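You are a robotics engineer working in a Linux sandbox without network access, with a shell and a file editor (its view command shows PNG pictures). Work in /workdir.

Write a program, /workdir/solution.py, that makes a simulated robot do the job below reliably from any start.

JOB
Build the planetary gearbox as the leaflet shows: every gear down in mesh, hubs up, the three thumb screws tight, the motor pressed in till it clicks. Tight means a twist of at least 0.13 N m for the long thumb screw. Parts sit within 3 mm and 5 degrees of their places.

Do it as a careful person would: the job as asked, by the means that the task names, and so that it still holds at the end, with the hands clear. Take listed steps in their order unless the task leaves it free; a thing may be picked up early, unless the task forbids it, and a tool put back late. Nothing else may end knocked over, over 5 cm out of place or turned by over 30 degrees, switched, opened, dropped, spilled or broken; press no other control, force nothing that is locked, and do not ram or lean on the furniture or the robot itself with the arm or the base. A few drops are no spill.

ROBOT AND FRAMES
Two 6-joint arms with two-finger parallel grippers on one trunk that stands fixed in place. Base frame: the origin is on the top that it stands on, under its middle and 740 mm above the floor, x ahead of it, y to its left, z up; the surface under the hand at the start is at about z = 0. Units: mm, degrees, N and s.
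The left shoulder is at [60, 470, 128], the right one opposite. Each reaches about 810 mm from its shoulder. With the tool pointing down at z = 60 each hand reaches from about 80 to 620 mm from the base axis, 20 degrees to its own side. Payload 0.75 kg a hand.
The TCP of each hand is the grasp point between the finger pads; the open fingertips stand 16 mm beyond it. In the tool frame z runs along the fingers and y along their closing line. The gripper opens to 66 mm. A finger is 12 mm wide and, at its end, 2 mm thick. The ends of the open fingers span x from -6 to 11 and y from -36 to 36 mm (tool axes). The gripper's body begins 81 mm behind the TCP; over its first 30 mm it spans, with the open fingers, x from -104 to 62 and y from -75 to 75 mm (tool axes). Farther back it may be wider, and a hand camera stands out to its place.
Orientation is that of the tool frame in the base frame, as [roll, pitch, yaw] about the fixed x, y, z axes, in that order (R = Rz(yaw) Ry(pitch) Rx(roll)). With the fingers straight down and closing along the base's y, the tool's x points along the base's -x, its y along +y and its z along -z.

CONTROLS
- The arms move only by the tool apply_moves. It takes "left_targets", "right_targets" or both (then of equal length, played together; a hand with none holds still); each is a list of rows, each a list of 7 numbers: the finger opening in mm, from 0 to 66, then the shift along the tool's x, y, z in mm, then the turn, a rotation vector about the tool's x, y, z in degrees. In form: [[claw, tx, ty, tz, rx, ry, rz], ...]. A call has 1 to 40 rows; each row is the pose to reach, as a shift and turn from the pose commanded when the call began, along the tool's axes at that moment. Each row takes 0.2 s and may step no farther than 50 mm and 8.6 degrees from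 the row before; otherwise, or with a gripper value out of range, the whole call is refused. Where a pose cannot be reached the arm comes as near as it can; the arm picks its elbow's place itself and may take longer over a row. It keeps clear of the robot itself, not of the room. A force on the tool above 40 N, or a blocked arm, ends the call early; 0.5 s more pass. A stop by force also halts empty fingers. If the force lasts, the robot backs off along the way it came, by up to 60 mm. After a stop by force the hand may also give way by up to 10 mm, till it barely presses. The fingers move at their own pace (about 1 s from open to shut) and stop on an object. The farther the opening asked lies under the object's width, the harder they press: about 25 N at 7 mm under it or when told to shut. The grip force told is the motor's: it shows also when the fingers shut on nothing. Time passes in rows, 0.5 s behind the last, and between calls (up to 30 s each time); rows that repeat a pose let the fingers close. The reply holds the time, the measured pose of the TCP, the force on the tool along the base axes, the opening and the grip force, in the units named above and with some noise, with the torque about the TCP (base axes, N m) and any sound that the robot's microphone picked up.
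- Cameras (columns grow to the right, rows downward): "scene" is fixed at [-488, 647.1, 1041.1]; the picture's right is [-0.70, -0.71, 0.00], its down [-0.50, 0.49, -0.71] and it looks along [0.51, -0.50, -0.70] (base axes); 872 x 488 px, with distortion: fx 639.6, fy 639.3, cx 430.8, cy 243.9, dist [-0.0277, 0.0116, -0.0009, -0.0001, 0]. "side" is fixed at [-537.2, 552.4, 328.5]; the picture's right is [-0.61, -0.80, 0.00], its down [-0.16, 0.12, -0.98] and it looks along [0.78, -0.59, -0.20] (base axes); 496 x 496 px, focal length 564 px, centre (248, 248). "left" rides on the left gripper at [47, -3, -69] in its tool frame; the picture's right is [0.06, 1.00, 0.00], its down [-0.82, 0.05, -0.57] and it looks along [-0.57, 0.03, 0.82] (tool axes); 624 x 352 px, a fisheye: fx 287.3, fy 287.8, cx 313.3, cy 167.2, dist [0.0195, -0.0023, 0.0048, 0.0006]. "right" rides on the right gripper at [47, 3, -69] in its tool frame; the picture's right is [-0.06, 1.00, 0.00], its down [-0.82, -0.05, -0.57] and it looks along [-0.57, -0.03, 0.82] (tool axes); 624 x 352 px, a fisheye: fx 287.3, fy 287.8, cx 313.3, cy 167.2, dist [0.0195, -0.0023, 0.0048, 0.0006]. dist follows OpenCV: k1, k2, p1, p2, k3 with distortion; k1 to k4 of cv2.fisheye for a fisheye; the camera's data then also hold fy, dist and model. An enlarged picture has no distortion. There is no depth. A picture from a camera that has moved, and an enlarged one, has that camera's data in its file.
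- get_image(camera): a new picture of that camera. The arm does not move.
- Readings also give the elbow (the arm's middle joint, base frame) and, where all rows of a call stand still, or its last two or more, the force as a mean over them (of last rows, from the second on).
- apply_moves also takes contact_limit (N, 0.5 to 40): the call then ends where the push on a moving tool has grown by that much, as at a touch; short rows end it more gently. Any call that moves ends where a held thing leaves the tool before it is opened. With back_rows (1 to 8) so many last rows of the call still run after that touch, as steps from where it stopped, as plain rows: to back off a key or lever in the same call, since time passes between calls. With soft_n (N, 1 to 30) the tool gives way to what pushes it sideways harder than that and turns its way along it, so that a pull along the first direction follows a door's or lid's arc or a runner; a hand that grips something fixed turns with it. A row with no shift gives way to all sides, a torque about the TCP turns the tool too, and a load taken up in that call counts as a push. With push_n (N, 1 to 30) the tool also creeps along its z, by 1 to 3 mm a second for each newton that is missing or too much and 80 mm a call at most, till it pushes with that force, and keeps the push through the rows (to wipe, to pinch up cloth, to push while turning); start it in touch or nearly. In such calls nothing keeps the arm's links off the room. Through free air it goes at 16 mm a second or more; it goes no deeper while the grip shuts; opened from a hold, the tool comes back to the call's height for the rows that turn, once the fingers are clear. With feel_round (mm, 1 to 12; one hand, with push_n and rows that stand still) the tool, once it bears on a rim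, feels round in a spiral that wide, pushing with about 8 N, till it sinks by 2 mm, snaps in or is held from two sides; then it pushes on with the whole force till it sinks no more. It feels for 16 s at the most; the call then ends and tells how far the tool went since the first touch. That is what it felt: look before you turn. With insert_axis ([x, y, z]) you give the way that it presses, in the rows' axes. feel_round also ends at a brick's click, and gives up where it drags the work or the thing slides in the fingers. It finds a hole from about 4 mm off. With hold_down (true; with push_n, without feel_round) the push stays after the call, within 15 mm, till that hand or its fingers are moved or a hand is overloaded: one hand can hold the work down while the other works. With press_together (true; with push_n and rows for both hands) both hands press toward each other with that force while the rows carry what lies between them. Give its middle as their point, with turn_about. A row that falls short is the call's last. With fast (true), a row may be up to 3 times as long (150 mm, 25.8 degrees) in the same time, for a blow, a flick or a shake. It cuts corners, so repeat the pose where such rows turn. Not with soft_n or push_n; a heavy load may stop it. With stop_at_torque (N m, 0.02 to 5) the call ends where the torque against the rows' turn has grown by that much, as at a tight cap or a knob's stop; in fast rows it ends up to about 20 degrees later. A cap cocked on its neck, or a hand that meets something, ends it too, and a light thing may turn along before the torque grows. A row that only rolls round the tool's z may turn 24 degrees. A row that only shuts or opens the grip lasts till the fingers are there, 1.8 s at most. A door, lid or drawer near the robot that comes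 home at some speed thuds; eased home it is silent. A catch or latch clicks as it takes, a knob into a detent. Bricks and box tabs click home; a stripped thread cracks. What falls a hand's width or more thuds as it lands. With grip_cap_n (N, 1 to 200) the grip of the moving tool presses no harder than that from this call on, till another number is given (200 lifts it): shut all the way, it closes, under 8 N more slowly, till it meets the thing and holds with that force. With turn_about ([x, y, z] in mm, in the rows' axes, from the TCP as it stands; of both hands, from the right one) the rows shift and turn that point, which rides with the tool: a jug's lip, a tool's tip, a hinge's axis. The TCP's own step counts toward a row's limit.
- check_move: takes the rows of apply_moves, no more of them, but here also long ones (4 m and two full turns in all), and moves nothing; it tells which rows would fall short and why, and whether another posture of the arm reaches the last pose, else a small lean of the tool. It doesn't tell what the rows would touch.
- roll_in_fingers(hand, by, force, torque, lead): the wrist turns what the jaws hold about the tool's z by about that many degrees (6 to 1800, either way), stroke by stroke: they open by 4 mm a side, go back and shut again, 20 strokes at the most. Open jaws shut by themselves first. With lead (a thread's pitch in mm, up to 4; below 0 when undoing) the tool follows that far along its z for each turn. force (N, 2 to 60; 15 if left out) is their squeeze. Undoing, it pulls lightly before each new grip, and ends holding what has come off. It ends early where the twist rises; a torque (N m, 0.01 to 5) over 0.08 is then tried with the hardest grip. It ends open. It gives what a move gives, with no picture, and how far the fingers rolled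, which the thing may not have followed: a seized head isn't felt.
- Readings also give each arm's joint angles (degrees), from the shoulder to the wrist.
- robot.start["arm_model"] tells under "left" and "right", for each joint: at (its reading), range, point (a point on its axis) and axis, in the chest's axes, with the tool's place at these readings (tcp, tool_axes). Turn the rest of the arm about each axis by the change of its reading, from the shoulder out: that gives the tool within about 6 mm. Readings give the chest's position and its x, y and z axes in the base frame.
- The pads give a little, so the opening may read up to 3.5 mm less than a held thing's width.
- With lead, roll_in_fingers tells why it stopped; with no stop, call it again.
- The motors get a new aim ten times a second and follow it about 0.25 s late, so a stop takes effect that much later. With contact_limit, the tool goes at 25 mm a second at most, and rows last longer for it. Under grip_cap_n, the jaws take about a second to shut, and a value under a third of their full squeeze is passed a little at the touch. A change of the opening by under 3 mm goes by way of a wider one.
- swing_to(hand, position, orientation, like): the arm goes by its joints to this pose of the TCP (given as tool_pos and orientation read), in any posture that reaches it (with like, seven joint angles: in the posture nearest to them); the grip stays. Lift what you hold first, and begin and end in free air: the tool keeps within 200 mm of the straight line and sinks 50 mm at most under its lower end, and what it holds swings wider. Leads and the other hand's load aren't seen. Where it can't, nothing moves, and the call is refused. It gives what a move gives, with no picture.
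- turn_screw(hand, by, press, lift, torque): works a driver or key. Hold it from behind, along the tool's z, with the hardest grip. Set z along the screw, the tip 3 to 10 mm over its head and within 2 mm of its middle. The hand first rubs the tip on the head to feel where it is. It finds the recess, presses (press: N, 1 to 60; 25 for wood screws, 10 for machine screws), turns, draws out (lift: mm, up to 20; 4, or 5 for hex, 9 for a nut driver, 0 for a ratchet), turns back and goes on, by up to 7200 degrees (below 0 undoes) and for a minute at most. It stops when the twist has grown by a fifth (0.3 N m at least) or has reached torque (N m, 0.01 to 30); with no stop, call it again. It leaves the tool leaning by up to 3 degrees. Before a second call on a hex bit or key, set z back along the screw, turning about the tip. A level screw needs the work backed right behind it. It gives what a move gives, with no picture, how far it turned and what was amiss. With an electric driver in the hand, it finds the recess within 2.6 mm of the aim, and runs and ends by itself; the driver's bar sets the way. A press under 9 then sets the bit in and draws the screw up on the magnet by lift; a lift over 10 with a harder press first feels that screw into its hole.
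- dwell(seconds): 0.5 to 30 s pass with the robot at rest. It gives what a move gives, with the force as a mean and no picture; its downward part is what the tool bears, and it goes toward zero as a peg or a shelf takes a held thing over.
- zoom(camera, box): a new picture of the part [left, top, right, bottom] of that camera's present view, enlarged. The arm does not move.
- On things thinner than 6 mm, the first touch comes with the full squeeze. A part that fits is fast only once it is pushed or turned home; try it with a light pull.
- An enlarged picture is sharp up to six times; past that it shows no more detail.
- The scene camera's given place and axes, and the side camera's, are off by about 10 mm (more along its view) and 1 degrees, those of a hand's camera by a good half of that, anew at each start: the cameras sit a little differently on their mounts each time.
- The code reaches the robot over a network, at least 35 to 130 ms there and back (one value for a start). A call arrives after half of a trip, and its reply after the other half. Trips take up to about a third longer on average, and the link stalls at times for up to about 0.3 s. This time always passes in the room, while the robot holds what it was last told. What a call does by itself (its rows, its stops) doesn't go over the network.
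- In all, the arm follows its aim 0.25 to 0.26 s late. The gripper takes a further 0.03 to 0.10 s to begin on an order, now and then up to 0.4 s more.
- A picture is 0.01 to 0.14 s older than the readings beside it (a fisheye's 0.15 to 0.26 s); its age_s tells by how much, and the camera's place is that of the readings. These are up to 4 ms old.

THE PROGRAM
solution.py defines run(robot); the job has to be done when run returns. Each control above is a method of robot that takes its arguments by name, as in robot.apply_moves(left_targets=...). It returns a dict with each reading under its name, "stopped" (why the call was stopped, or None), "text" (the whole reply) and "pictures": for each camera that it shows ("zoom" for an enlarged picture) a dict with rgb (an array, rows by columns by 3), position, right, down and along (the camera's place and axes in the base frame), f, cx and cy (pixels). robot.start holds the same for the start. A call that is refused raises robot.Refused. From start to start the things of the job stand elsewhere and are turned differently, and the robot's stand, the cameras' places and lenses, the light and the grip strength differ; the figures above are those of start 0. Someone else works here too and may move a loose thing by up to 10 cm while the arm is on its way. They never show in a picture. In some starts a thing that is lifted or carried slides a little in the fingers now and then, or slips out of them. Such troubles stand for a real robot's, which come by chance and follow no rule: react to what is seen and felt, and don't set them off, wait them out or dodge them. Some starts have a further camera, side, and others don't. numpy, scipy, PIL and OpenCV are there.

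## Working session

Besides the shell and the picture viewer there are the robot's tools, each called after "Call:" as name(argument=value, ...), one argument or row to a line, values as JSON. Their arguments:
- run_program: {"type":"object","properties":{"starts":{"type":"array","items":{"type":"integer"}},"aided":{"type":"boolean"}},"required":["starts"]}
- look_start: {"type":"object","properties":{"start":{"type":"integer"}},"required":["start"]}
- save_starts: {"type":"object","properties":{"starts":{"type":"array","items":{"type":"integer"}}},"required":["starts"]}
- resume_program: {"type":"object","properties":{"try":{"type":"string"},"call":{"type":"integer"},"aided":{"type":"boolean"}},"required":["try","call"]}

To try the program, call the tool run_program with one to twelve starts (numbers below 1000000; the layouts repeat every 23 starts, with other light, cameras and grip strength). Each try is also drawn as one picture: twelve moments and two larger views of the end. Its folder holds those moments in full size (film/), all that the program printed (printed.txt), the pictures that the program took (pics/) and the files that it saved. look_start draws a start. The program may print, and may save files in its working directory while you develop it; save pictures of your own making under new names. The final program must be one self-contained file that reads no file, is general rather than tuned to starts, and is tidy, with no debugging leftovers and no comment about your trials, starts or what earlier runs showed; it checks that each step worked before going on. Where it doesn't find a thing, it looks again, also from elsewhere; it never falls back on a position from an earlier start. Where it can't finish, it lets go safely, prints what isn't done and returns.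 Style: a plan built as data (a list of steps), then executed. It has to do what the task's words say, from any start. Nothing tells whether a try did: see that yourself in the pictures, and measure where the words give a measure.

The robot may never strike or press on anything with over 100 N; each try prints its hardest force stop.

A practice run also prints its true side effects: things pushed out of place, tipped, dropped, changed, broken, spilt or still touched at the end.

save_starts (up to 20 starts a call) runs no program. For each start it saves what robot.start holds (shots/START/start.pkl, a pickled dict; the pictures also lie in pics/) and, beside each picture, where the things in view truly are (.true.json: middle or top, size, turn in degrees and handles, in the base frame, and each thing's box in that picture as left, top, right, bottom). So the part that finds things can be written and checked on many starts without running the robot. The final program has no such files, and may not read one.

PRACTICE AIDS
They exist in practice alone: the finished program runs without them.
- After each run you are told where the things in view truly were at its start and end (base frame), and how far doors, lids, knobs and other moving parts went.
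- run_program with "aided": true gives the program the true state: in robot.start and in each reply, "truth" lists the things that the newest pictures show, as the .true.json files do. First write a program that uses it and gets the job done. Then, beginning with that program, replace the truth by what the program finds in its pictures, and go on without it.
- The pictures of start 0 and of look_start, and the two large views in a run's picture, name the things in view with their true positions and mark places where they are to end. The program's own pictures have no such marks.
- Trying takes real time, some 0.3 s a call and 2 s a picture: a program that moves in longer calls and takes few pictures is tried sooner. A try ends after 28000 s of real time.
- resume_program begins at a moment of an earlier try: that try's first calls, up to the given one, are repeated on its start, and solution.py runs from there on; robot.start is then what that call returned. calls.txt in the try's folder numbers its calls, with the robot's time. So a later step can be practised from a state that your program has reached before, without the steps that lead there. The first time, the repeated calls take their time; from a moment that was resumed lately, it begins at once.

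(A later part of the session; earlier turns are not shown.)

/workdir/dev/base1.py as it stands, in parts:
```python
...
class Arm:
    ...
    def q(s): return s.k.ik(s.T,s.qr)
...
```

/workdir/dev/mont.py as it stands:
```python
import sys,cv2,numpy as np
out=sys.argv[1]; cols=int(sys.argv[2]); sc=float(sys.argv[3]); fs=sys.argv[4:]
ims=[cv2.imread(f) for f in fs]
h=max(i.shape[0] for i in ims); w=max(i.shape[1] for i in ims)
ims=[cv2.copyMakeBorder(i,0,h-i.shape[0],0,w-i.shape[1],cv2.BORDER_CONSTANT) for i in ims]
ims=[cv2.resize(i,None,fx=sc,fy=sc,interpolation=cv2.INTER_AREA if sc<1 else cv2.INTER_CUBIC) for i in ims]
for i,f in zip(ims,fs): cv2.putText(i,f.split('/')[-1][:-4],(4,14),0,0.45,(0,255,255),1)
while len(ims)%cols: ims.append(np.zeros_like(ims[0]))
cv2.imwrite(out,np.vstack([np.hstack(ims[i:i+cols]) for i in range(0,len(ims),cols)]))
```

View /workdir/view/m1.png

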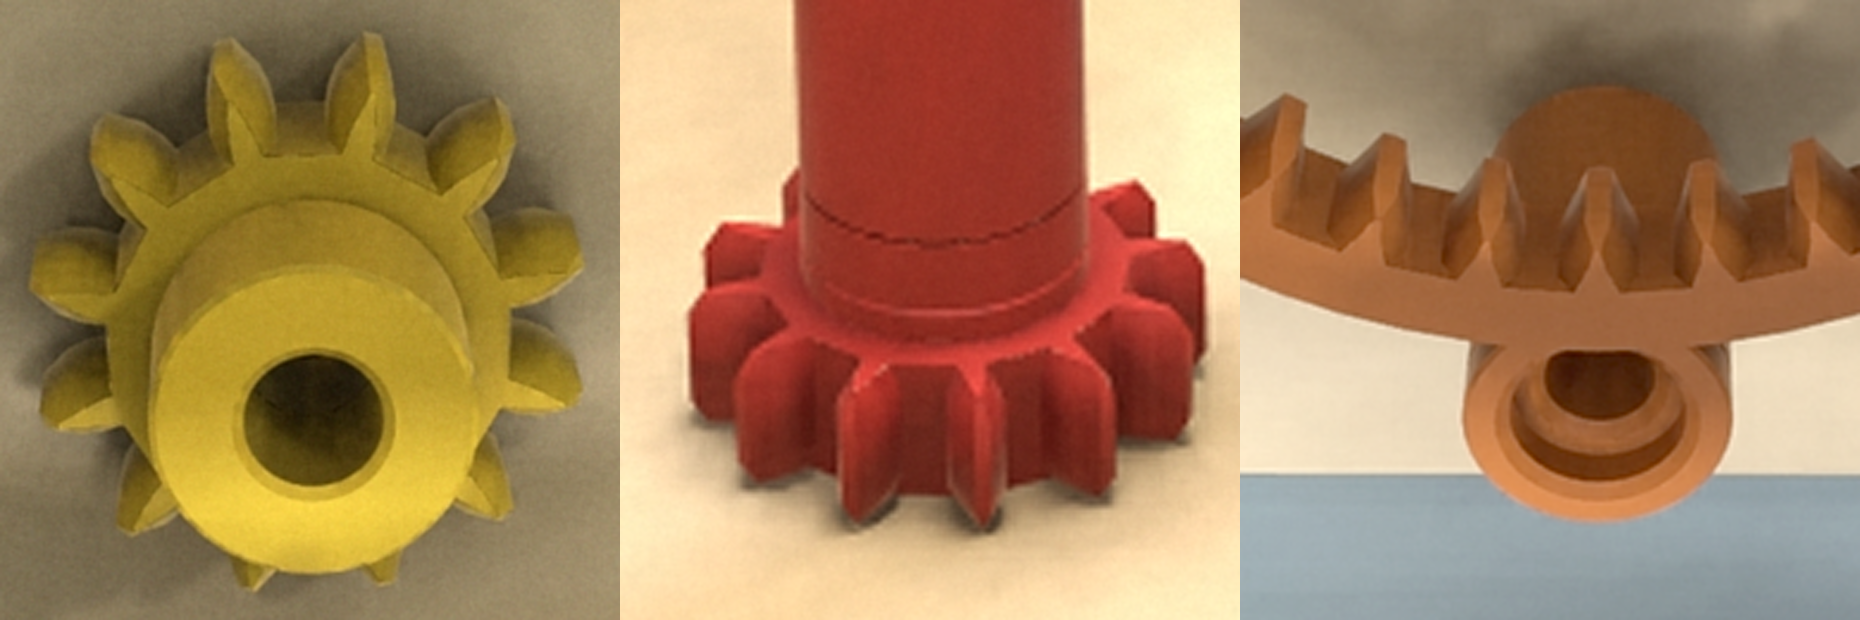

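```bash
mkdir -p /workdir/src; cd /workdir; cat > src/00_head.py <<'E'
"""Builds the planetary gearbox of the leaflet with two arms and their hand cameras.

Every part is known as a wire model. Fitting these models to enlarged hand-camera pictures tells
where the parts lie, how a part sits in the fingers and how the arm's readings differ from the truth.
"""
import math
from dataclasses import dataclass, field

import cv2
import numpy as np
from scipy.spatial import ConvexHull
from scipy.spatial.transform import Rotation

inv = np.linalg.inv
norm = np.linalg.norm


# ---------------------------------------------------------------- rigid motions (mm, radians)

def turn(vector):
    return cv2.Rodrigues(np.asarray(vector, float))[0]


def turn_vector(R):
    return Rotation.from_matrix(R).as_rotvec()


def pose(R=None, p=(0, 0, 0)):
    T = np.eye(4)
    if R is not None:
        T[:3, :3] = R
    T[:3, 3] = p
    return T


def flat(x=0.0, y=0.0, z=0.0, yaw=0.0):
    """An upright pose; the yaw is in degrees."""
    return pose(turn([0, 0, math.radians(yaw)]), (x, y, z))


def yaw_of(T):
    return math.degrees(math.atan2(T[1, 0] - T[0, 1], T[0, 0] + T[1, 1]))


def tilt_of(T):
    return math.degrees(math.acos(min(1.0, max(-1.0, T[2, 2]))))


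def wrap(angle, period=360.0):
    return (angle + period / 2) % period - period / 2


def twist(v):
    """The small motion with the shift v[:3] and the rotation vector v[3:]."""
    return pose(turn(v[3:]), v[:3])


def untwist(T):
    return np.r_[T[:3, 3], turn_vector(T[:3, :3])]


def carry(T, points):
    return np.asarray(points, float) @ T[:3, :3].T + T[:3, 3]


def polar(radius, degrees):
    return radius * math.cos(math.radians(degrees)), radius * math.sin(math.radians(degrees))


def spread(shift, tilt, yaw):
    """A covariance for a small motion, from deviations in mm and degrees."""
    return np.diag(np.r_[np.broadcast_to(shift, 3), np.radians(np.broadcast_to(tilt, 2)), math.radians(yaw)] ** 2)


def adjoint(T):
    """Maps a small motion given in a frame into the frame in which that frame has the pose T."""
    R, (x, y, z) = T[:3, :3], T[:3, 3]
    A = np.zeros((6, 6))
    A[:3, :3] = A[3:, 3:] = R
    A[:3, 3:] = np.array([[0, -z, y], [z, 0, -x], [-y, x, 0]]) @ R
    return A

E
cat > src/10_shape.py <<'E'

# ---------------------------------------------------------------- wire models

class Shape:
    """The edges of a part as points with tangents, and the simple solids that hide what lies behind them."""

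    def __init__(self, spacing, period=0.0, colour=None):
        self.spacing, self.period, self.colour = spacing, period, colour
        self.points, self.tangents, self.paint = np.zeros((0, 3)), np.zeros((0, 3)), np.zeros((0, 3))
        self.posts, self.tubes, self.blocks = [], [], []

    def _add(self, points, tangents):
        self.points, self.tangents = np.vstack([self.points, points]), np.vstack([self.tangents, tangents])

    def circle(self, r, z, at=(0, 0), arc=(0, 360)):
        span = math.radians(arc[1] - arc[0])
        n = max(round(r * span / self.spacing), math.ceil(2.5 * span))
        a = math.radians(arc[0]) + span * (np.arange(n) + 0.5) / n
        self._add(np.c_[at[0] + r * np.cos(a), at[1] + r * np.sin(a), np.full(n, z)],
                  np.c_[-np.sin(a), np.cos(a), np.zeros(n)])

    def line(self, a, b):
        a, b = np.array(a, float), np.array(b, float)
        n = max(1, round(norm(b - a) / self.spacing))
        self._add(a + np.outer((np.arange(n) + 0.5) / n, b - a), np.tile((b - a) / norm(b - a), (n, 1)))

    def outline(self, corners, z):
        for a, b in zip(corners, [*corners[1:], corners[0]]):
            self.line([*a, z], [*b, z])

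    def tube(self, r, z0, z1, bore=0.0, at=(0, 0), sides=True):
        self.tubes.append((*at, bore, r, z0, z1))
        if sides:
            self.posts.append((*at, r, z0 + 0.6, z1 - 0.6))

    def block(self, corners):
        planes = ConvexHull(corners).equations
        self.blocks.append(planes[np.unique(planes.round(4), axis=0, return_index=True)[1]])

    def prism(self, corners, z0, z1):
        self.block([[*c, z] for c in corners for z in (z0, z1)])

    def painted(self, r, z, at=(0, 0), n=12):
        """Marks a ring of spots that show the part's colour."""
        self.paint = np.vstack([self.paint, [[*np.add(at, polar(r, 360 * (i + 0.5) / n)), z] for i in range(n)]])

    def edges(self, eye):
        """All edge points and their tangents, with the flanks of the round posts as seen from the eye."""
        points, tangents = [self.points], [self.tangents]
        for x, y, r, z0, z1 in self.posts:
            away = math.hypot(eye[0] - x, eye[1] - y)
            n = max(1, round((z1 - z0) / self.spacing / 1.5))
            for side in (-1, 1):
                a = math.atan2(eye[1] - y, eye[0] - x) + side * math.acos(min(1.0, r / away))
                points.append(np.c_[np.full(n, x + r * math.cos(a)), np.full(n, y + r * math.sin(a)),
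                                    z0 + (z1 - z0) * (np.arange(n) + 0.5) / n])
                tangents.append(np.tile([0, 0, 1.0], (n, 1)))
        return np.vstack(points), np.vstack(tangents)

    def hides(self, points, eye, margin):
        """Which points the solids, grown by the margin, hide from the eye."""
        ray = eye - points
        ray[np.abs(ray) < 1e-9] = 1e-9
        hidden = np.zeros(len(points), bool)
        if self.tubes:
            x, y, bore, r, z0, z1 = np.array(self.tubes).T[:, :, None]
            ta, tb = (z0 - margin - points[:, 2]) / ray[:, 2], (z1 + margin - points[:, 2]) / ray[:, 2]
            t0, t1 = np.maximum(np.minimum(ta, tb), 0), np.minimum(np.maximum(ta, tb), 1)
            px, py, dx, dy = points[:, 0] - x, points[:, 1] - y, ray[:, 0], ray[:, 1]
            nearest = np.clip(-(px * dx + py * dy) / (dx * dx + dy * dy), t0, t1)
            least, first, last = (np.hypot(px + t * dx, py + t * dy) for t in (nearest, t0, t1))
            in_wall = (bore == 0) | (np.maximum(first, last) > bore - margin)
            hidden |= ((t0 < t1) & (least < r + margin) & in_wall).any(0)
        for planes in self.blocks:
            gap, rate = points @ planes[:, :3].T + planes[:, 3] - margin, ray @ planes[:, :3].T
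            t = -gap / np.where(np.abs(rate) < 1e-9, 1e-9, rate)
            enter = np.where(rate < -1e-9, t, 0).max(1).clip(0)
            hidden |= enter < np.where(rate >= -1e-9, t, 1).min(1).clip(None, 1)
        return hidden

E
cat > src/30_view.py <<'E'

# ---------------------------------------------------------------- fitting models to a picture

@dataclass
class Fit:
    """A part's pose in the camera's frame, with what the picture tells about a small motion of the part."""
    T: np.ndarray
    information: np.ndarray
    score: float
    count: int


class View:
    """One undistorted picture, with its edge and colour maps."""

    def __init__(self, picture):
        self.f, self.centre = picture["f"], np.array([picture["cx"], picture["cy"]])
        self.rgb = picture["rgb"].astype(np.float32)
        self.size = np.array(self.rgb.shape[1::-1])
        self.tensor = self._edge_tensor(self.rgb)
        self._coarse, self._colours = {}, {}

    @staticmethod
    def _edge_tensor(rgb, blur=0.9):
        """Gradients of brightness and colour, scaled so that a faint but clear edge has a strength near one."""
        smooth = cv2.GaussianBlur(rgb, (0, 0), blur)
        level = cv2.GaussianBlur(rgb.mean(2), (0, 0), 8) + 25
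        mix = np.float32([[0.33, 0.34, 0.33], [0.5, -0.5, 0], [0.25, 0.25, -0.5]])
        channels = smooth @ mix.T
        gx, gy = (cv2.Scharr(channels, -1, *d, scale=1 / 32) / level[..., None] for d in ((1, 0), (0, 1)))
        tensor = np.dstack([(gx * gx).sum(2), (gx * gy).sum(2), (gy * gy).sum(2)])
        grain = math.sqrt(np.median(tensor[::3, ::3, 0] + tensor[::3, ::3, 2]))
        return tensor / max(2.5 * grain, 0.012) ** 2

    @staticmethod
    def _across(tensor, nx, ny):
        """The strength of an edge across the direction (nx, ny), and the share of the gradient in it."""
        along = tensor[..., 0] * nx * nx + 2 * tensor[..., 1] * nx * ny + tensor[..., 2] * ny * ny
        along = np.maximum(along, 0)
        return np.sqrt(along), along / (tensor[..., 0] + tensor[..., 2] + 1e-9)

    def coarse(self, step):
        """For eight directions, how much of an edge lies near each pixel of the picture shrunk by the step."""
        if step not in self._coarse:
            small = cv2.resize(self.rgb, None, fx=1 / step, fy=1 / step, interpolation=cv2.INTER_AREA)
            tensor, maps = self._edge_tensor(small, 0.5), []
            for a in np.arange(8) * math.pi / 8:
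                strength, share = self._across(tensor, math.cos(a), math.sin(a))
                maps.append(cv2.GaussianBlur(strength / (strength + 2.5) * share ** 4, (0, 0), 0.8))
            self._coarse[step] = np.array(maps, np.float32)
        return self._coarse[step]

    def colour(self, name):
        """Where the picture shows that colour, from 0 to 1."""
        if name not in self._colours:
            hue, saturation, value = cv2.split(cv2.cvtColor(cv2.GaussianBlur(self.rgb, (0, 0), 1) / 255, cv2.COLOR_RGB2HSV))
            self._colours[name] = COLOURS[name](hue, saturation, value).astype(np.float32)
        return self._colours[name]

    def project(self, points):
        return points[..., :2] / np.maximum(points[..., 2:], 1.0) * self.f + self.centre

    def inside(self, pixels, border=3):
        return ((pixels > border) & (pixels < self.size - 1 - border)).all(-1)

    def ray(self, pixel):
        return np.r_[(np.asarray(pixel) - self.centre) / self.f, 1.0]

    def unhidden(self, shape, T, points, others, margin=0.5):
        """Which of the shape's points neither it nor the other things (shape, pose) hide."""
        clear = ~shape.hides(points, inv(T)[:3, 3], -0.12)
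        for other, place, *grown in others:
            back = inv(place)
            clear[clear] = ~other.hides(carry(back @ T, points[clear]), back[:3, 3], grown[0] if grown else margin)
        return clear

    def normals(self, T, points, tangents):
        """Pixels and unit normals of edge points, and how long a unit of their tangents appears."""
        inner = carry(T, points)
        pixels = self.project(inner)
        along = (self.project(inner + 0.1 * tangents @ T[:3, :3].T) - pixels) * inner[:, 2:] / (0.1 * self.f)
        length = norm(along, axis=1) + 1e-9
        return pixels, np.c_[-along[:, 1], along[:, 0]] / length[:, None], length

    def samples(self, shape, T, others, border=3):
        """The edge points of the shape that show in the picture: their indices, the points and the tangents."""
        points, tangents = shape.edges(inv(T)[:3, 3])
        pixels, _, length = self.normals(T, points, tangents)
        keep = np.flatnonzero(self.inside(pixels, border) & (length > 0.2) & (carry(T, points)[:, 2] > 20))
        keep = keep[self.unhidden(shape, T, points[keep], others)]
        return keep, points[keep], tangents[keep]

    def candidates(self, pixels, normals, reach):
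        """The edges along each normal: their offsets in pixels and their weights."""
        steps = np.arange(-reach - 1, reach + 1.1, 0.7)
        spots = pixels[:, None] + steps[:, None] * normals[:, None]
        side = np.c_[normals[:, 1], -normals[:, 0]][:, None]
        tensor = sum(cv2.remap(self.tensor, (spots + k * side).astype(np.float32), None, cv2.INTER_LINEAR)
                     for k in (-1.2, 0, 1.2)) / 3
        strength, share = self._across(tensor, normals[:, :1], normals[:, 1:])
        before, here, after = strength[:, :-2], strength[:, 1:-1], strength[:, 2:]
        weight = ((here > before) & (here >= after)) * here ** 2 / (here ** 2 + 1.5) * share[:, 1:-1] ** 4
        weight *= 0.75 + 0.25 * here / (here + 6)
        offset = steps[1:-1] + 0.35 * (before - after) / np.minimum(before - 2 * here + after, -1e-9)
        best = np.argsort(-weight, axis=1)[:, :max(3, int(reach) // 2 + 1)]
        return np.take_along_axis(offset, best, 1).clip(-99, 99), np.take_along_axis(weight, best, 1)

    def slopes(self, T, points, normals):
        """How far each point moves along its normal (pixels) for a small motion of the part in its own frame."""
        inner = carry(T, points)
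        depth = inner[:, 2:]
        push = np.c_[normals, -(normals * inner[:, :2]).sum(1, keepdims=True) / depth] * self.f / depth @ T[:3, :3]
        return np.c_[push, np.cross(points, push)]

    def fit(self, shape, T, covariance, others=(), start=None, reaches=(9, 4, 3)):
        """Draws the model onto the edges. T and the covariance (of a motion in the part's frame) are the prior."""
        prior, stiffness = T, inv(covariance)
        T = T if start is None else start
        information, score, points = np.zeros((6, 6)), 0.0, ()
        for reach in reaches:
            _, points, tangents = self.samples(shape, T, others)
            if len(points) < 12:
                return Fit(T, np.zeros((6, 6)), 0.0, len(points))
            pixels, normals, _ = self.normals(T, points, tangents)
            offset, weight = self.candidates(pixels, normals, reach)
            J = self.slopes(T, points, normals)
            base = untwist(inv(prior) @ T)
            worth = min(1.0, 150 / len(points))
            moves = self._starts(J, covariance, reach) if reach > 4 else np.zeros((1, 6))
            for width in np.geomspace(max(reach / 4, 1.0), 0.8, 7):
                miss = offset - (moves @ J.T)[..., None]
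                near = weight * np.exp(-0.5 * (miss / width) ** 2)
                total = near.sum(2)
                trust = worth / (total + 0.15) / (1.2 * width) ** 2
                H = np.einsum("kn,ni,nj->kij", trust * total, J, J, optimize=True)
                pull = (trust * (near * miss).sum(2)) @ J - (base + moves) @ stiffness
                moves = moves + np.linalg.solve(H + stiffness, pull[..., None])[..., 0]
            scores = (weight * np.exp(-0.5 * (offset - (moves @ J.T)[..., None]) ** 2)).max(2).mean(1)
            cost = 0.5 * ((base + moves) @ stiffness * (base + moves)).sum(1)
            best = np.argmax(scores - 0.004 * cost)
            T, information, score = T @ twist(moves[best]), H[best], scores[best]
        return Fit(T, information, float(score), len(points))

    @staticmethod
    def _starts(J, covariance, reach, count=20):
        """First guesses, spread over the motions that the prior allows and that stay within the reach."""
        allowed = inv(inv(covariance) + J.T @ J / len(J) / (0.3 * reach) ** 2)
        draws = np.random.default_rng(0).standard_normal((count, 6)) @ np.linalg.cholesky((allowed + allowed.T) / 2).T
        return np.vstack([np.zeros(6), draws, -draws])

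    def slide(self, shape, guesses, reach, others=(), step=2, keep=3):
        """Slides each guessed pose over the picture by up to the reach (pixels); gives the best matches."""
        r = max(1, int(reach / step))
        maps = np.pad(self.coarse(step), ((0, 0), (2 * r + 2, 2 * r + 2), (2 * r + 2, 2 * r + 2)))
        found = []
        for T in guesses:
            _, points, tangents = self.samples(shape, T, others, border=-reach)
            if len(points) < 12:
                continue
            thin = max(1, len(points) // 220)
            pixels, normals, _ = self.normals(T, points[::thin], tangents[::thin])
            bins = np.rint(np.arctan2(normals[:, 1], normals[:, 0]) * 8 / math.pi).astype(int) % 8
            cells = np.rint((pixels + 0.5) / step - 0.5).astype(int) + r + 2
            cells = cells.clip(0, np.array(maps.shape[:0:-1]) - 2 * r - 1)
            total = sum(maps[b, y:y + 2 * r + 1, x:x + 2 * r + 1] for b, (x, y) in zip(bins, cells)) / len(bins)
            middle = carry(T, points.mean(0))
            for _ in range(2):
                y, x = np.unravel_index(total.argmax(), total.shape)
                shift = np.r_[(np.array([x, y]) - r) * step * middle[2] / self.f, 0]
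                found.append((float(total[y, x]), pose(p=shift) @ T))
                total[max(0, y - 3):y + 4, max(0, x - 3):x + 4] = 0
        return [T for _, T in sorted(found, key=lambda item: -item[0])[:keep]]

E
cat > dev/models.py <<'E'
COLOURS={}
THIRDS=(0,120,240)
D={
'stand':dict(px=65,py=70,pz=10,pc=5,R=58,zd=35,boss=18,zb=40,pock=15,pock2=14.2,zp2=39.2,zf=36,hole=7.2,L=48,cb=6,cb2=5.3,zc=32,th=3.5),
'ring':dict(R=42,root=38.6,L=48,leg=8,H=28,z0=20,cb=6,cb2=5.3,zc2=27.2,zc=25,th=3.5,zl=3),
'bearing':dict(R=14,Rc=13.4,zc=7.4,H=8,so=12,si=8,bc=6.6,b=6.05,z0=0.6),
'carrier':dict(R=29,t=5,L=24,pin=3,pt=2,hp=15,hp2=13.5,hc=8,hc2=6.5),
'planet':dict(hub=7,H=17,bc=3.6,b=3.15,zb=16.5,root=9,zt=8,tip=13.2,tw=.45,mid=11.5,mw=1.25,zm=6,zl=2),
'sun':dict(hub=7,H=30,bc=4,b=2.7,zb=28.5,root=9,zt=8,tip=13.4,tw=.45,mid=11.5,mw=1.25,zm=6,zl=2),
'lid':dict(L=48,zp=37,zp0=31,h=3.6,mid=37.5,leg=8,fo=24.5,fm=22.6,fi=21.5,H=45,zi=43.5,c=11.5,cx=56.5,cy=3,dx=54.5,dy=6.5),
'motor':dict(a=21,c=17,at=20.5,ct=16.8,z1=-.6,z2=-8,z3=-32,z4=-40,h=15.5,hr=3,cr=4.3),
'screw':dict(R=8.7,z1=-14,sh=3,z2=-20,L=-107),
}
def stand(d):
    s=Shape(2.0,360)
    px,py,c=d['px'],d['py'],d['pc']
    for sg in (-1,1):
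        s.line([sg*px,c-py,d['pz']],[sg*px,py-c,d['pz']]); s.line([c-px,sg*py,d['pz']],[px-c,sg*py,d['pz']])
    s.circle(d['R'],d['zd']); s.tube(d['R'],d['zd']-4,d['zd'],bore=d['hole'],sides=False)
    s.spacing=1.2
    s.circle(d['boss'],d['zb']); s.circle(d['boss'],d['zd']); s.circle(d['pock'],d['zb']);s.circle(d['pock2'],d['zf']); s.circle(d['hole'],d['zf'])
    s.tube(d['boss'],d['zd'],d['zb']-.8,bore=d['pock2'],sides=False)
    for a in THIRDS:
        at=polar(d['L'],a); s.circle(d['cb'],d['zd'],at)
    return s
def ring(d):
    s=Shape(1.3,120)
    s.tube(d['R'],d['z0'],d['H'],bore=d['root'],sides=False)
    for a in THIRDS:
        at=polar(d['L'],a)
        s.circle(d['R'],d['H'],arc=(a+8,a+112)); s.circle(d['R'],d['z0'],arc=(a+8,a+112))
        s.circle(d['leg'],d['H'],at,arc=(a-135,a+135)); s.circle(d['cb'],d['H'],at); s.circle(d['leg'],d['zl'],at)
        s.circle(d['cb2'],d['zc2'],at)
        s.tube(d['leg'],d['zl'],d['H']-1,at=at)
    for a in range(5,360,10): s.circle(d['root'],d['H'],arc=(a-2,a+2))
    return s
def bearing(d):
    s=Shape(1.0)
    for r,z in ((d['R'],d['zc']),(d['Rc'],d['H']),(d['so'],d['H']),(d['si'],d['H']),(d['bc'],d['H']),(d['b'],d['zc']),(d['R'],d['z0'])): s.circle(r,z)
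    s.tube(d['R'],0,d['zc'],bore=d['b'])
    return s
def carrier(d):
    s=Shape(1.2,120)
    s.circle(d['R'],0); s.circle(d['R'],-d['t']); s.tube(d['R'],-d['t'],0,sides=False)
    s.spacing=.7
    for at,h,h2 in [(polar(d['L'],a+60),d['hp'],d['hp2']) for a in THIRDS]+[((0,0),d['hc'],d['hc2'])]:
        s.circle(d['pt'],h,at); s.circle(d['pin'],h2,at); s.tube(d['pin'],0,h2,at=at)
    return s
def gear(d):
    s=Shape(.6,30)
    s.circle(d['hub'],d['H']); s.circle(d['bc'],d['H']); s.circle(d['b'],d['zb']); s.circle(d['hub'],d['zt'])
    s.tube(d['hub'],d['zt'],d['H']-.5,bore=d['b']); s.tube(d['root'],0,d['zt'],sides=False)
    for a in range(0,360,30):
        T=flat(yaw=a); s.circle(d['root'],d['zt'],arc=(a+9,a+21))
        pts=[[r,sg*w,z] for sg in (-1,1) for r,w in ((8.5,1.3),(d['mid'],d['mw']),(d['tip'],d['tw'])) for z in (d['zl'],d['zm'])]
        s.block(carry(T,pts))
        for sg in (-1,1):
            for z in (d['zm'],d['zl']): s.line(*carry(T,[[d['mid'],sg*d['mw'],z],[d['tip'],sg*d['tw'],z]]))
            s.line(*carry(T,[[d['mid'],sg*d['mw'],d['zm']],[d['root']+.5,sg*1.3,d['zm']]]))
        s.line(*carry(T,[[d['tip'],0,d['zl']],[d['tip'],0,d['zm']]]))
    return s
planet=sun=gear
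def sq(a): return [(a,a),(-a,a),(-a,-a),(a,-a)]
def lid(d):
    s=Shape(1.5,360)
    c=[]
    for a in THIRDS:
        c+=[tuple(carry(flat(yaw=a),[x,y,0])[:2]) for x,y in ((d['dx'],-d['dy']),(d['cx'],-d['cy']),(d['cx'],d['cy']),(d['dx'],d['dy']))]+[polar(d['mid'],a+60)]
    s.outline(c,d['zp']); s.outline(c,d['zp0']); s.prism(c,d['zp0'],d['zp'])
    s.outline(sq(d['fo']),d['H']); s.outline(sq(d['fm']),d['H']); s.outline(sq(d['fi']),d['zi']); s.outline(sq(d['fo']),d['zp']);s.outline(sq(d['fi']),d['zp'])
    for a in range(0,360,90): s.prism([carry(flat(yaw=a),[x,y,0])[:2] for x in (d['fi'],d['fo']) for y in (-d['fo'],d['fo'])],d['zp'],d['zi'])
    s.spacing=1
    s.circle(d['c'],d['zp'])
    for a in THIRDS:
        at=polar(d['L'],a); s.circle(d['h'],d['zp'],at); s.tube(d['leg'],3,d['zp0'],at=at); s.circle(d['leg'],3,at)
    return s
def octo(a,c): return [tuple(carry(flat(yaw=k),[a,y,0])[:2]) for k in range(0,360,90) for y in (-c,c)]
def motor(d):
    s=Shape(1.2,90)
    s.outline(octo(d['at'],d['ct']),0)
    for z in ('z1','z2','z3','z4'): s.outline(octo(d['a'],d['c']),d[z])
    s.prism(octo(d['a'],d['c']),d['z4'],d['z1'])
    s.spacing=.7
    s.circle(d['cr'],0)
    for at in sq(d['h']): s.circle(d['hr'],0,at)
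    return s
E
cat > dev/eng.py <<'E'
import pickle,glob,sys,time,json
for f in ('00_head','10_shape','30_view'): exec(open(f'/workdir/src/{f}.py').read())
np.set_printoptions(precision=2,suppress=True,linewidth=200)
def campose(p): 
    return pose(Rotation.from_matrix(np.array([p['right'],p['down'],p['along']]).T).as_matrix(),p['position'])
def overlay(v,items,sc=1.5,gam=.7):
    im=cv2.resize((255*(v.rgb/v.rgb.max())**gam).astype('uint8')[...,::-1],None,fx=sc,fy=sc,interpolation=cv2.INTER_CUBIC)
    for shape,T,others in items:
        _,P,t=v.samples(shape,T,others)
        if len(P)<2: continue
        px,n,_=v.normals(T,P,t); off,w=v.candidates(px,n,3); g=(w*np.exp(-.5*off**2)).max(1)
        for p,gg in zip((px+.5)*sc-.5,g): cv2.circle(im,(int(p[0]*8),int(p[1]*8)),8,(0,255,0) if gg>.35 else (255,0,255),-1,cv2.LINE_AA,3)
    return im
def sheet(ims,name,cols=3):
    h=max(i.shape[0] for i in ims); w=max(i.shape[1] for i in ims)
    ims=[cv2.copyMakeBorder(i,0,h-i.shape[0],0,w-i.shape[1],cv2.BORDER_CONSTANT) for i in ims]
    while len(ims)%cols: ims.append(np.zeros_like(ims[0]))
    cv2.imwrite(name,np.vstack([np.hstack(ims[i:i+cols]) for i in range(0,len(ims),cols)]))
E
cat > dev/metro.py <<'E'
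exec(open('/workdir/dev/eng.py').read()); exec(open('/workdir/dev/models.py').read())
name=sys.argv[1]; fixed=sys.argv[2].split(',')
try: D.update({k:{**D[k],**v} for k,v in json.load(open('dev/dims.json')).items()})
except FileNotFoundError: pass
d=dict(D[name]); build=globals()[name]
for a in sys.argv[3:]: k,v=a.split('='); d[k]=float(v)
views=[]
for st in (1,2):
    tr={}
    for t in json.load(open(f'shots/{st}/pics/000_scene.true.json'))['things']: tr.setdefault(t['name'].split()[0],[]).append(t)
    key={'stand':[('stand','gearbox',0,0)],'ring':[('ring','orange',1,9)],'bearing':[('bearing','wide',0,9)],'carrier':[('blue','blue',0,42),('green','green',0,34)],'planet':[('planet','yellow',0,9)],'sun':[('sun','red',0,9)],'lid':[('lid','grey',0,9)],'motor':[('motor','grey',0,75)]}[name]
    for fn,k,i,z in key:
        t=tr[k][i]; W=flat(*t['centre'][:2],z,t['yaw']+90)
        if name in('ring','lid'): W=W@flat(-8)
        if name=='motor': W=W@flat(-5,-115)
        fs=glob.glob(f'runs/007_start{st}/h_{fn}?.pkl')+glob.glob(f'runs/007_start{st}/s[cd]_{fn}.pkl')
        if name=='stand': fs+=glob.glob(f'runs/007_start{st}/st_[LR][0247].pkl')
        for f in sorted(fs):
            p=pickle.load(open(f,'rb')); v=View(p); T=inv(campose(p))@W; s=build(d)
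            hand='T' in p
            yaws=np.arange(0,30,5) if s.period==30 else (-6,-3,0,3,6)
            gs=[]
            for k2 in ((.9,.93,.96,1,1.04,1.08,1.12) if hand else (.98,1,1.02)):
                for y in yaws:
                    G=T@flat(yaw=y); G[:3,3]*=k2; gs.append(G)
            cov=spread(15,3 if hand else 1,5 if s.period else .01)
            fits=[v.fit(s,T@flat(yaw=yaw_of(inv(T)@G)) if 0 else G,cov,reaches=(12,7,4,3)) for G in v.slide(s,gs,130,step=3,keep=5)]
            b=max(fits,key=lambda f:f.score); views.append([f,v,b.T,b.score,T,cov])
sc=np.array([x[3] for x in views]); print([(x[0][14:-4],round(x[3],2)) for x in views])
views=[x for x in views if x[3]>.6*sc.max()]
keys=[k for k in d if k not in fixed]; d0=dict(d)
for it,width in enumerate([3,3,2.5,2,2,1.5,1.5,1.2,1,1,.8,.8,.8]):
    s=build(d); ss=[build({**d,k:d[k]+1e-5}) for k in keys]; n=len(keys)
    H=np.zeros((n+6*len(views),)*2); g=np.zeros(len(H)); H[:n,:n]=np.eye(n)/.3**2; g[:n]=0
    for j,x in enumerate(views):
        v,T=x[1],x[2]; idx,P,t=v.samples(s,T,()); px,nn,_=v.normals(T,P,t); off,w=v.candidates(px,nn,8); J=v.slopes(T,P,nn)
        eye=inv(T)[:3,3]; Jd=np.array([(((q.edges(eye)[0][idx]-P)/1e-5)*J[:,:3]).sum(1) if len(q.edges(eye)[0])==len(s.edges(eye)[0]) else np.zeros(len(P)) for q in ss]).T
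        near=w*np.exp(-.5*(off/width)**2); tot=near.sum(1); tr_=1/(tot+.15)/width**2
        A=np.zeros((len(P),len(H))); A[:,:n]=Jd; A[:,n+6*j:n+6*j+6]=J
        H+=A.T@(A*(tr_*tot)[:,None]); g+=A.T@(tr_*(near*off).sum(1))
        K=inv(x[5]); H[n+6*j:n+6*j+6,n+6*j:n+6*j+6]+=K
        x[3]=(w*np.exp(-.5*off**2)).max(1).mean()
    dx=np.linalg.solve(H,g)*1.3
    for i,k in enumerate(keys): d[k]+=dx[i]
    for j,x in enumerate(views): x[2]=x[2]@twist(dx[n+6*j:n+6*j+6])
sd=np.sqrt(np.diag(inv(H)))
print({k:(round(float(d[k]),2),round(float(sd[i]),2)) for i,k in enumerate(keys)})
print([(x[0][14:-4],round(float(x[3]),2),round(float(norm(x[2][:3,3])/norm(x[4][:3,3])),3)) for x in views])
try: al=json.load(open('dev/dims.json'))
except FileNotFoundError: al={}
al[name]={k:round(float(v),3) for k,v in d.items()}; json.dump(al,open('dev/dims.json','w'))
s=build(d); hv=[x for x in views if 'h_' in x[0] or 'st_' in x[0]]; fv=[x for x in views if x not in hv]
sheet([overlay(x[1],[(s,x[2],())],sc=700/x[1].size[1])[:,max(0,int((x[1].size[0]/x[1].size[1]-1)*350)):][:,:700] for x in hv[:1]+hv[-1:]+fv[:1]],f'view/o_{name}.png')
E
time python3 dev/metro.py ring L,H; python3 dev/metro.py stand L,zb
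```

```text
[('1/h_ring0', 0.4), ('1/h_ring1', 0.44), ('1/sc_ring', 0.49), ('1/sd_ring', 0.49), ('2/h_ring0', 0.4), ('2/h_ring1', 0.36), ('2/sc_ring', 0.5), ('2/sd_ring', 0.52)]
{'R': (42.49, 0.01), 'root': (38.25, 0.01), 'leg': (7.93, 0.01), 'z0': (19.59, 0.02), 'cb': (6.01, 0.01), 'cb2': (5.18, 0.01), 'zc2': (27.33, 0.02), 'zc': (25.0, 0.3), 'th': (3.5, 0.3), 'zl': (3.21, 0.03)}
[('1/h_ring0', 0.68, 0.981), ('1/h_ring1', 0.72, 0.987), ('1/sc_ring', 0.73, 0.989), ('1/sd_ring', 0.74, 0.998), ('2/h_ring0', 0.63, 1.006), ('2/h_ring1', 0.59, 0.989), ('2/sc_ring', 0.74, 0.982), ('2/sd_ring', 0.76, 0.99)]
[('1/sc_stand', 0.41), ('1/sd_stand', 0.46), ('1/st_L0', 0.36), ('1/st_L2', 0.37), ('1/st_L4', 0.34), ('1/st_L7', 0.35), ('1/st_R0', 0.4), ('1/st_R2', 0.33), ('1/st_R4', 0.38), ('1/st_R7', 0.32), ('2/sc_stand', 0.46), ('2/sd_stand', 0.41), ('2/st_L0', 0.32), ('2/st_L2', 0.29), ('2/st_L4', 0.29), ('2/st_L7', 0.31), ('2/st_R0', 0.41), ('2/st_R2', 0.38), ('2/st_R4', 0.39), ('2/st_R7', 0.35)]
{'px': (64.98, 0.02), 'py': (69.96, 0.02), 'pz': (12.48, 0.02), 'pc': (5.0, 0.3), 'R': (56.81, 0.01), 'zd': (34.74, 0.02), 'boss': (18.73, 0.01), 'pock': (14.12, 0.01), 'pock2': (14.54, 0.01), 'zp2': (39.2, 0.3), 'zf': (36.53, 0.02), 'hole': (7.95, 0.01), 'cb': (5.3, 0.01), 'cb2': (5.3, 0.3), 'zc': (32.0, 0.3), 'th': (3.5, 0.3)}
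[('1/sc_stand', 0.37, 0.954), ('1/sd_stand', 0.68, 0.997), ('1/st_L0', 0.67, 0.959), ('1/st_L2', 0.62, 1.0), ('1/st_L4', 0.65, 0.973), ('1/st_L7', 0.69, 0.979), ('1/st_R0', 0.66, 1.053), ('1/st_R2', 0.55, 1.048), ('1/st_R4', 0.62, 1.023), ('1/st_R7', 0.55, 1.046), ('2/sc_stand', 0.65, 0.979), ('2/sd_stand', 0.58, 0.992), ('2/st_L0', 0.56, 0.98), ('2/st_L2', 0.46, 0.986), ('2/st_L4', 0.53, 1.0), ('2/st_L7', 0.55, 1.006), ('2/st_R0', 0.67, 1.05), ('2/st_R2', 0.58, 1.048), ('2/st_R4', 0.6, 1.017), ('2/st_R7', 0.57, 1.036)]
real	0m4.210s
user	0m6.269s
sys	0m0.221s
```

```bash
cd /workdir; python3 dev/mont.py view/m1.png 1 0.9 view/o_ring.png view/o_stand.png
```

```text
(no output)
```

View /workdir/view/m1.png

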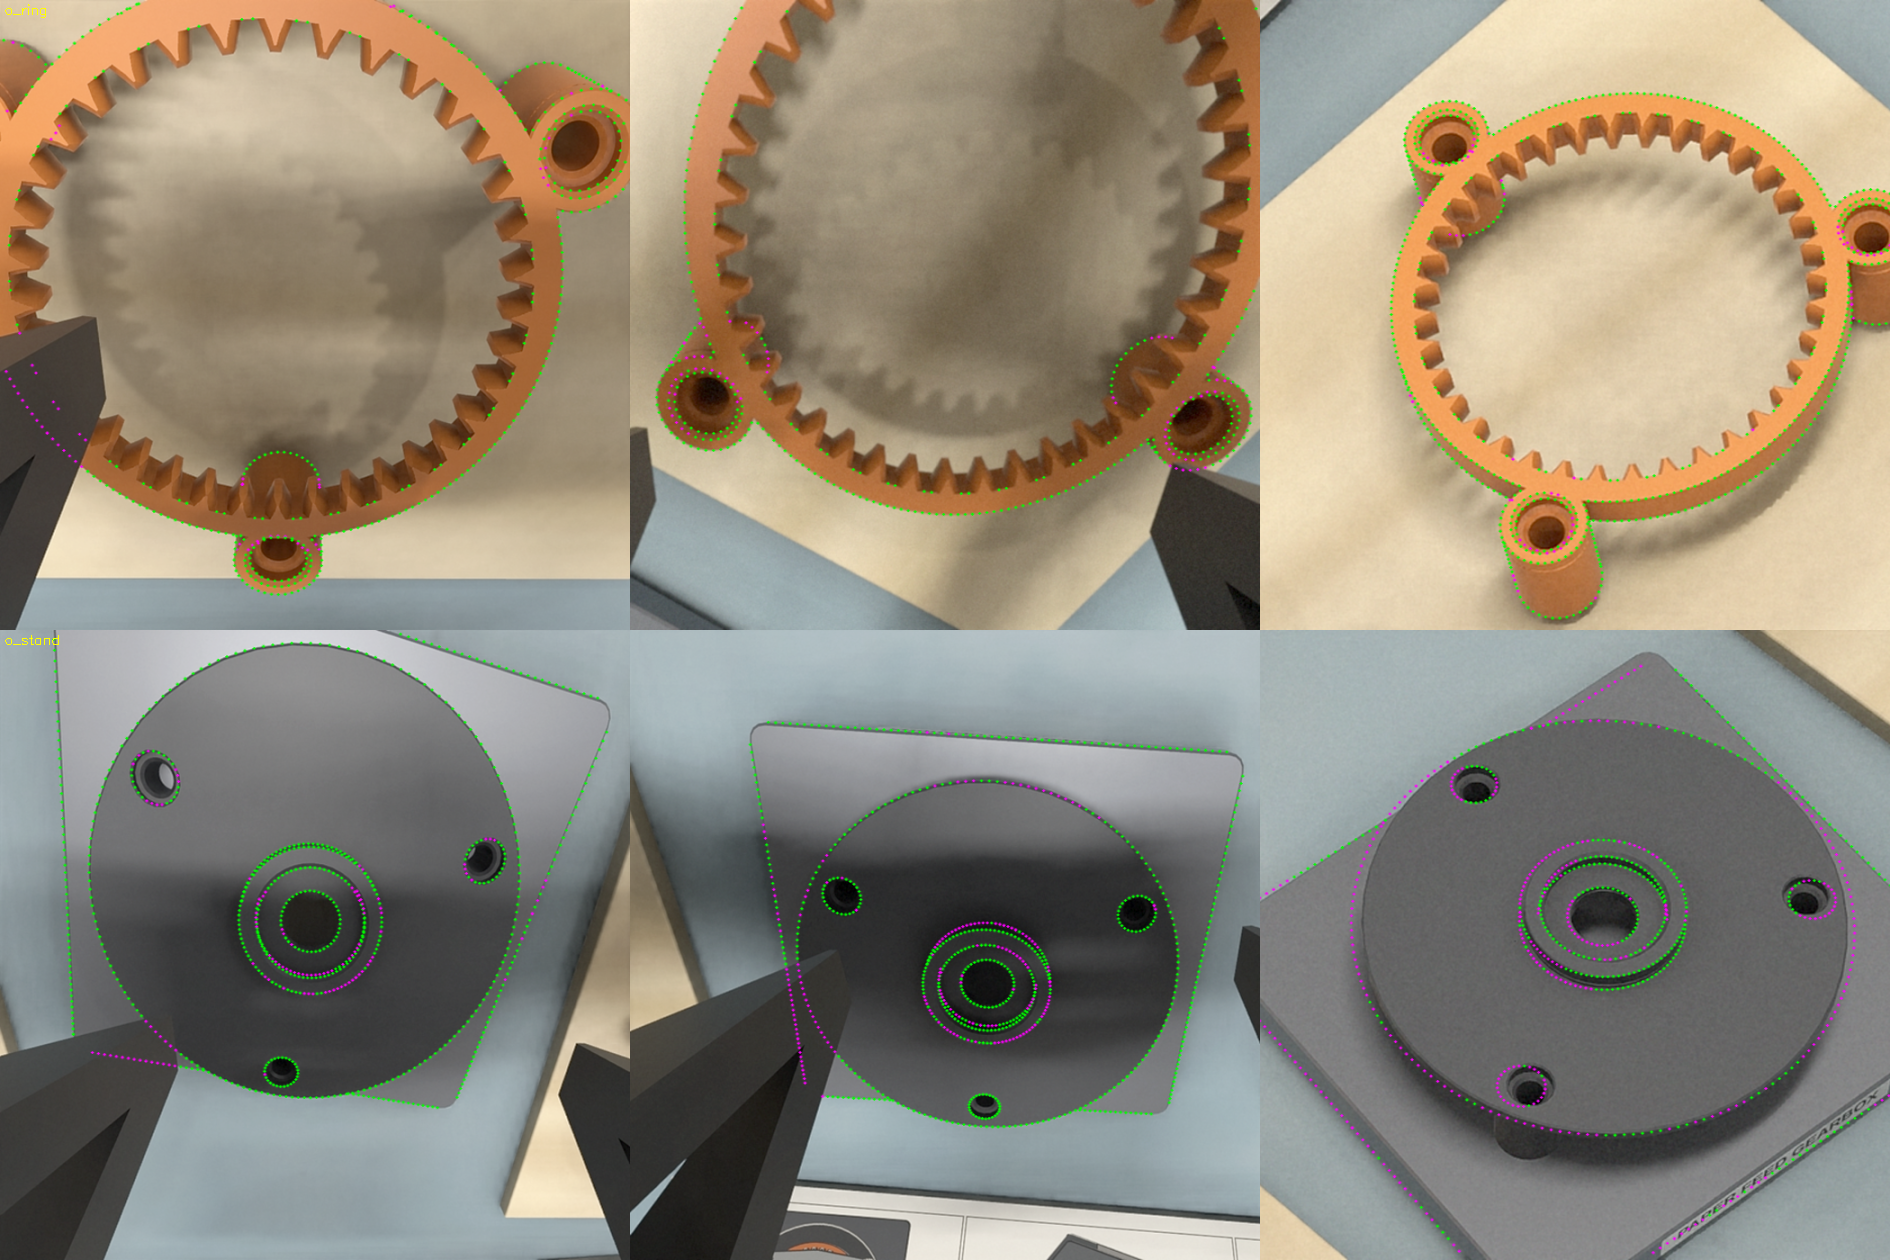

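```bash
cd /workdir; python3 dev/metro.py stand L,zb | tail -2; python3 dev/metro.py bearing R,H| tail -2; python3 dev/metro.py carrier L| tail -2; python3 dev/metro.py planet H,tip| tail -2; python3 dev/metro.py sun H,tip| tail -2; python3 dev/metro.py lid L,H| tail -2; python3 dev/metro.py motor h| tail -2; python3 dev/mont.py view/m1.png 2 0.47 view/o_bearing.png view/o_carrier.png view/o_planet.png view/o_sun.png view/o_lid.png view/o_motor.png
python3 -c "
import cv2,numpy as np
def crop(f,x,y,w,g=1.0):
    im=cv2.imread(f)[y:y+w,x:x+w].astype(float); im=(im/np.percentile(im,99)).clip(0,1)**g*255
    return cv2.resize(im.astype('uint8'),(600,600),interpolation=cv2.INTER_CUBIC)
cv2.imwrite('view/m2.png',np.hstack([crop('runs/007_start1/st_desc12.png',215,190,190),crop('runs/003_start2/stand.png',370,110,180),crop('runs/007_start1/st_desc12.png',70,80,130)]))
"
```

```text
{'px': (64.92, 0.02), 'py': (69.88, 0.02), 'pz': (12.54, 0.02), 'pc': (5.0, 0.3), 'R': (56.78, 0.01), 'zd': (34.74, 0.02), 'boss': (18.74, 0.01), 'pock': (14.11, 0.01), 'pock2': (15.14, 0.01), 'zp2': (39.2, 0.3), 'zf': (36.39, 0.02), 'hole': (7.95, 0.01), 'cb': (5.3, 0.01), 'cb2': (5.3, 0.3), 'zc': (32.0, 0.3), 'th': (3.5, 0.3)}
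[('1/sc_stand', 0.6, 0.993), ('1/sd_stand', 0.66, 0.996), ('1/st_L0', 0.69, 0.959), ('1/st_L2', 0.63, 0.999), ('1/st_L4', 0.66, 0.972), ('1/st_L7', 0.68, 0.979), ('1/st_R0', 0.67, 1.053), ('1/st_R2', 0.54, 1.047), ('1/st_R4', 0.62, 1.023), ('1/st_R7', 0.55, 1.045), ('2/sc_stand', 0.64, 0.978), ('2/sd_stand', 0.56, 0.992), ('2/st_L0', 0.57, 0.979), ('2/st_L2', 0.48, 0.986), ('2/st_L4', 0.53, 0.999), ('2/st_L7', 0.54, 1.005), ('2/st_R0', 0.69, 1.049), ('2/st_R2', 0.55, 1.047), ('2/st_R4', 0.57, 1.019), ('2/st_R7', 0.52, 1.038)]
{'Rc': (13.46, 0.01), 'zc': (7.54, 0.01), 'so': (11.92, 0.01), 'si': (8.01, 0.01), 'bc': (6.47, 0.01), 'b': (5.93, 0.01), 'z0': (0.49, 0.02)}
[('1/h_bearing0', 0.66, 0.964), ('1/h_bearing1', 0.76, 0.987), ('1/sc_bearing', 0.72, 0.99), ('1/sd_bearing', 0.67, 0.997), ('2/h_bearing0', 0.55, 0.995), ('2/h_bearing1', 0.64, 0.98), ('2/sd_bearing', 0.64, 0.992)]
{'R': (28.89, 0.01), 't': (5.38, 0.02), 'pin': (3.01, 0.0), 'pt': (2.1, 0.0), 'hp': (15.4, 0.02), 'hp2': (14.04, 0.02), 'hc': (8.4, 0.02), 'hc2': (7.01, 0.02)}
[('1/h_blue0', 0.66, 0.958), ('1/h_blue1', 0.73, 0.982), ('1/sc_blue', 0.64, 0.992), ('1/sd_blue', 0.64, 0.998), ('1/h_green0', 0.67, 0.967), ('1/h_green1', 0.72, 0.984), ('1/sc_green', 0.62, 0.99), ('1/sd_green', 0.63, 0.998), ('2/h_blue0', 0.61, 1.003), ('2/h_blue1', 0.61, 0.988), ('2/sc_blue', 0.64, 0.985), ('2/sd_blue', 0.63, 0.99), ('2/h_green0', 0.61, 1.007), ('2/h_green1', 0.63, 0.986), ('2/sd_green', 0.61, 0.992)]
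{'hub': (7.23, 0.01), 'bc': (3.05, 0.01), 'b': (3.06, 0.01), 'zb': (16.87, 0.02), 'root': (9.24, 0.01), 'zt': (8.56, 0.02), 'tw': (0.48, 0.01), 'mid': (10.9, 0.03), 'mw': (1.55, 0.01), 'zm': (6.82, 0.02), 'zl': (1.98, 0.04)}
[('1/h_planet0', 0.49, 1.075), ('1/h_planet1', 0.52, 1.031), ('1/sc_planet', 0.53, 0.956), ('2/h_planet0', 0.49, 1.059), ('2/h_planet1', 0.52, 1.027), ('2/sc_planet', 0.52, 0.944), ('2/sd_planet', 0.43, 0.962)]
{'hub': (7.36, 0.01), 'bc': (4.08, 0.01), 'b': (2.68, 0.01), 'zb': (28.8, 0.03), 'root': (9.44, 0.01), 'zt': (8.49, 0.03), 'tw': (0.52, 0.01), 'mid': (10.67, 0.04), 'mw': (1.63, 0.02), 'zm': (5.9, 0.03), 'zl': (1.11, 0.04)}
[('1/h_sun0', 0.5, 0.98), ('1/h_sun1', 0.57, 0.971), ('1/sc_sun', 0.5, 0.969), ('1/sd_sun', 0.45, 0.981), ('2/h_sun0', 0.39, 1.012), ('2/h_sun1', 0.43, 0.971), ('2/sc_sun', 0.45, 0.965), ('2/sd_sun', 0.47, 0.978)]
{'zp': (34.57, 0.01), 'zp0': (27.22, 0.02), 'h': (3.28, 0.01), 'mid': (37.1, 0.01), 'leg': (7.99, 0.01), 'fo': (24.36, 0.01), 'fm': (22.51, 0.01), 'fi': (21.3, 0.01), 'zi': (43.77, 0.02), 'c': (11.39, 0.01), 'cx': (56.16, 0.03), 'cy': (2.95, 0.07), 'dx': (53.02, 0.1), 'dy': (6.83, 0.08)}
[('1/h_lid0', 0.62, 1.073), ('1/h_lid1', 0.57, 1.044), ('1/sc_lid', 0.71, 0.989), ('1/sd_lid', 0.66, 0.999), ('2/h_lid0', 0.66, 1.066), ('2/h_lid1', 0.48, 1.04), ('2/sc_lid', 0.66, 0.977), ('2/sd_lid', 0.62, 0.997)]
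{'a': (21.01, 0.02), 'c': (16.62, 0.03), 'at': (21.01, 0.02), 'ct': (16.56, 0.03), 'z1': (-0.02, 0.01), 'z2': (-7.85, 0.02), 'z3': (-31.51, 0.03), 'z4': (-39.6, 0.04), 'hr': (2.7, 0.01), 'cr': (4.38, 0.01)}
[('1/h_motor1', 0.7, 1.098), ('1/sc_motor', 0.64, 1.003), ('1/sd_motor', 0.61, 1.006), ('2/sc_motor', 0.77, 0.996), ('2/sd_motor', 0.7, 0.992)]
```

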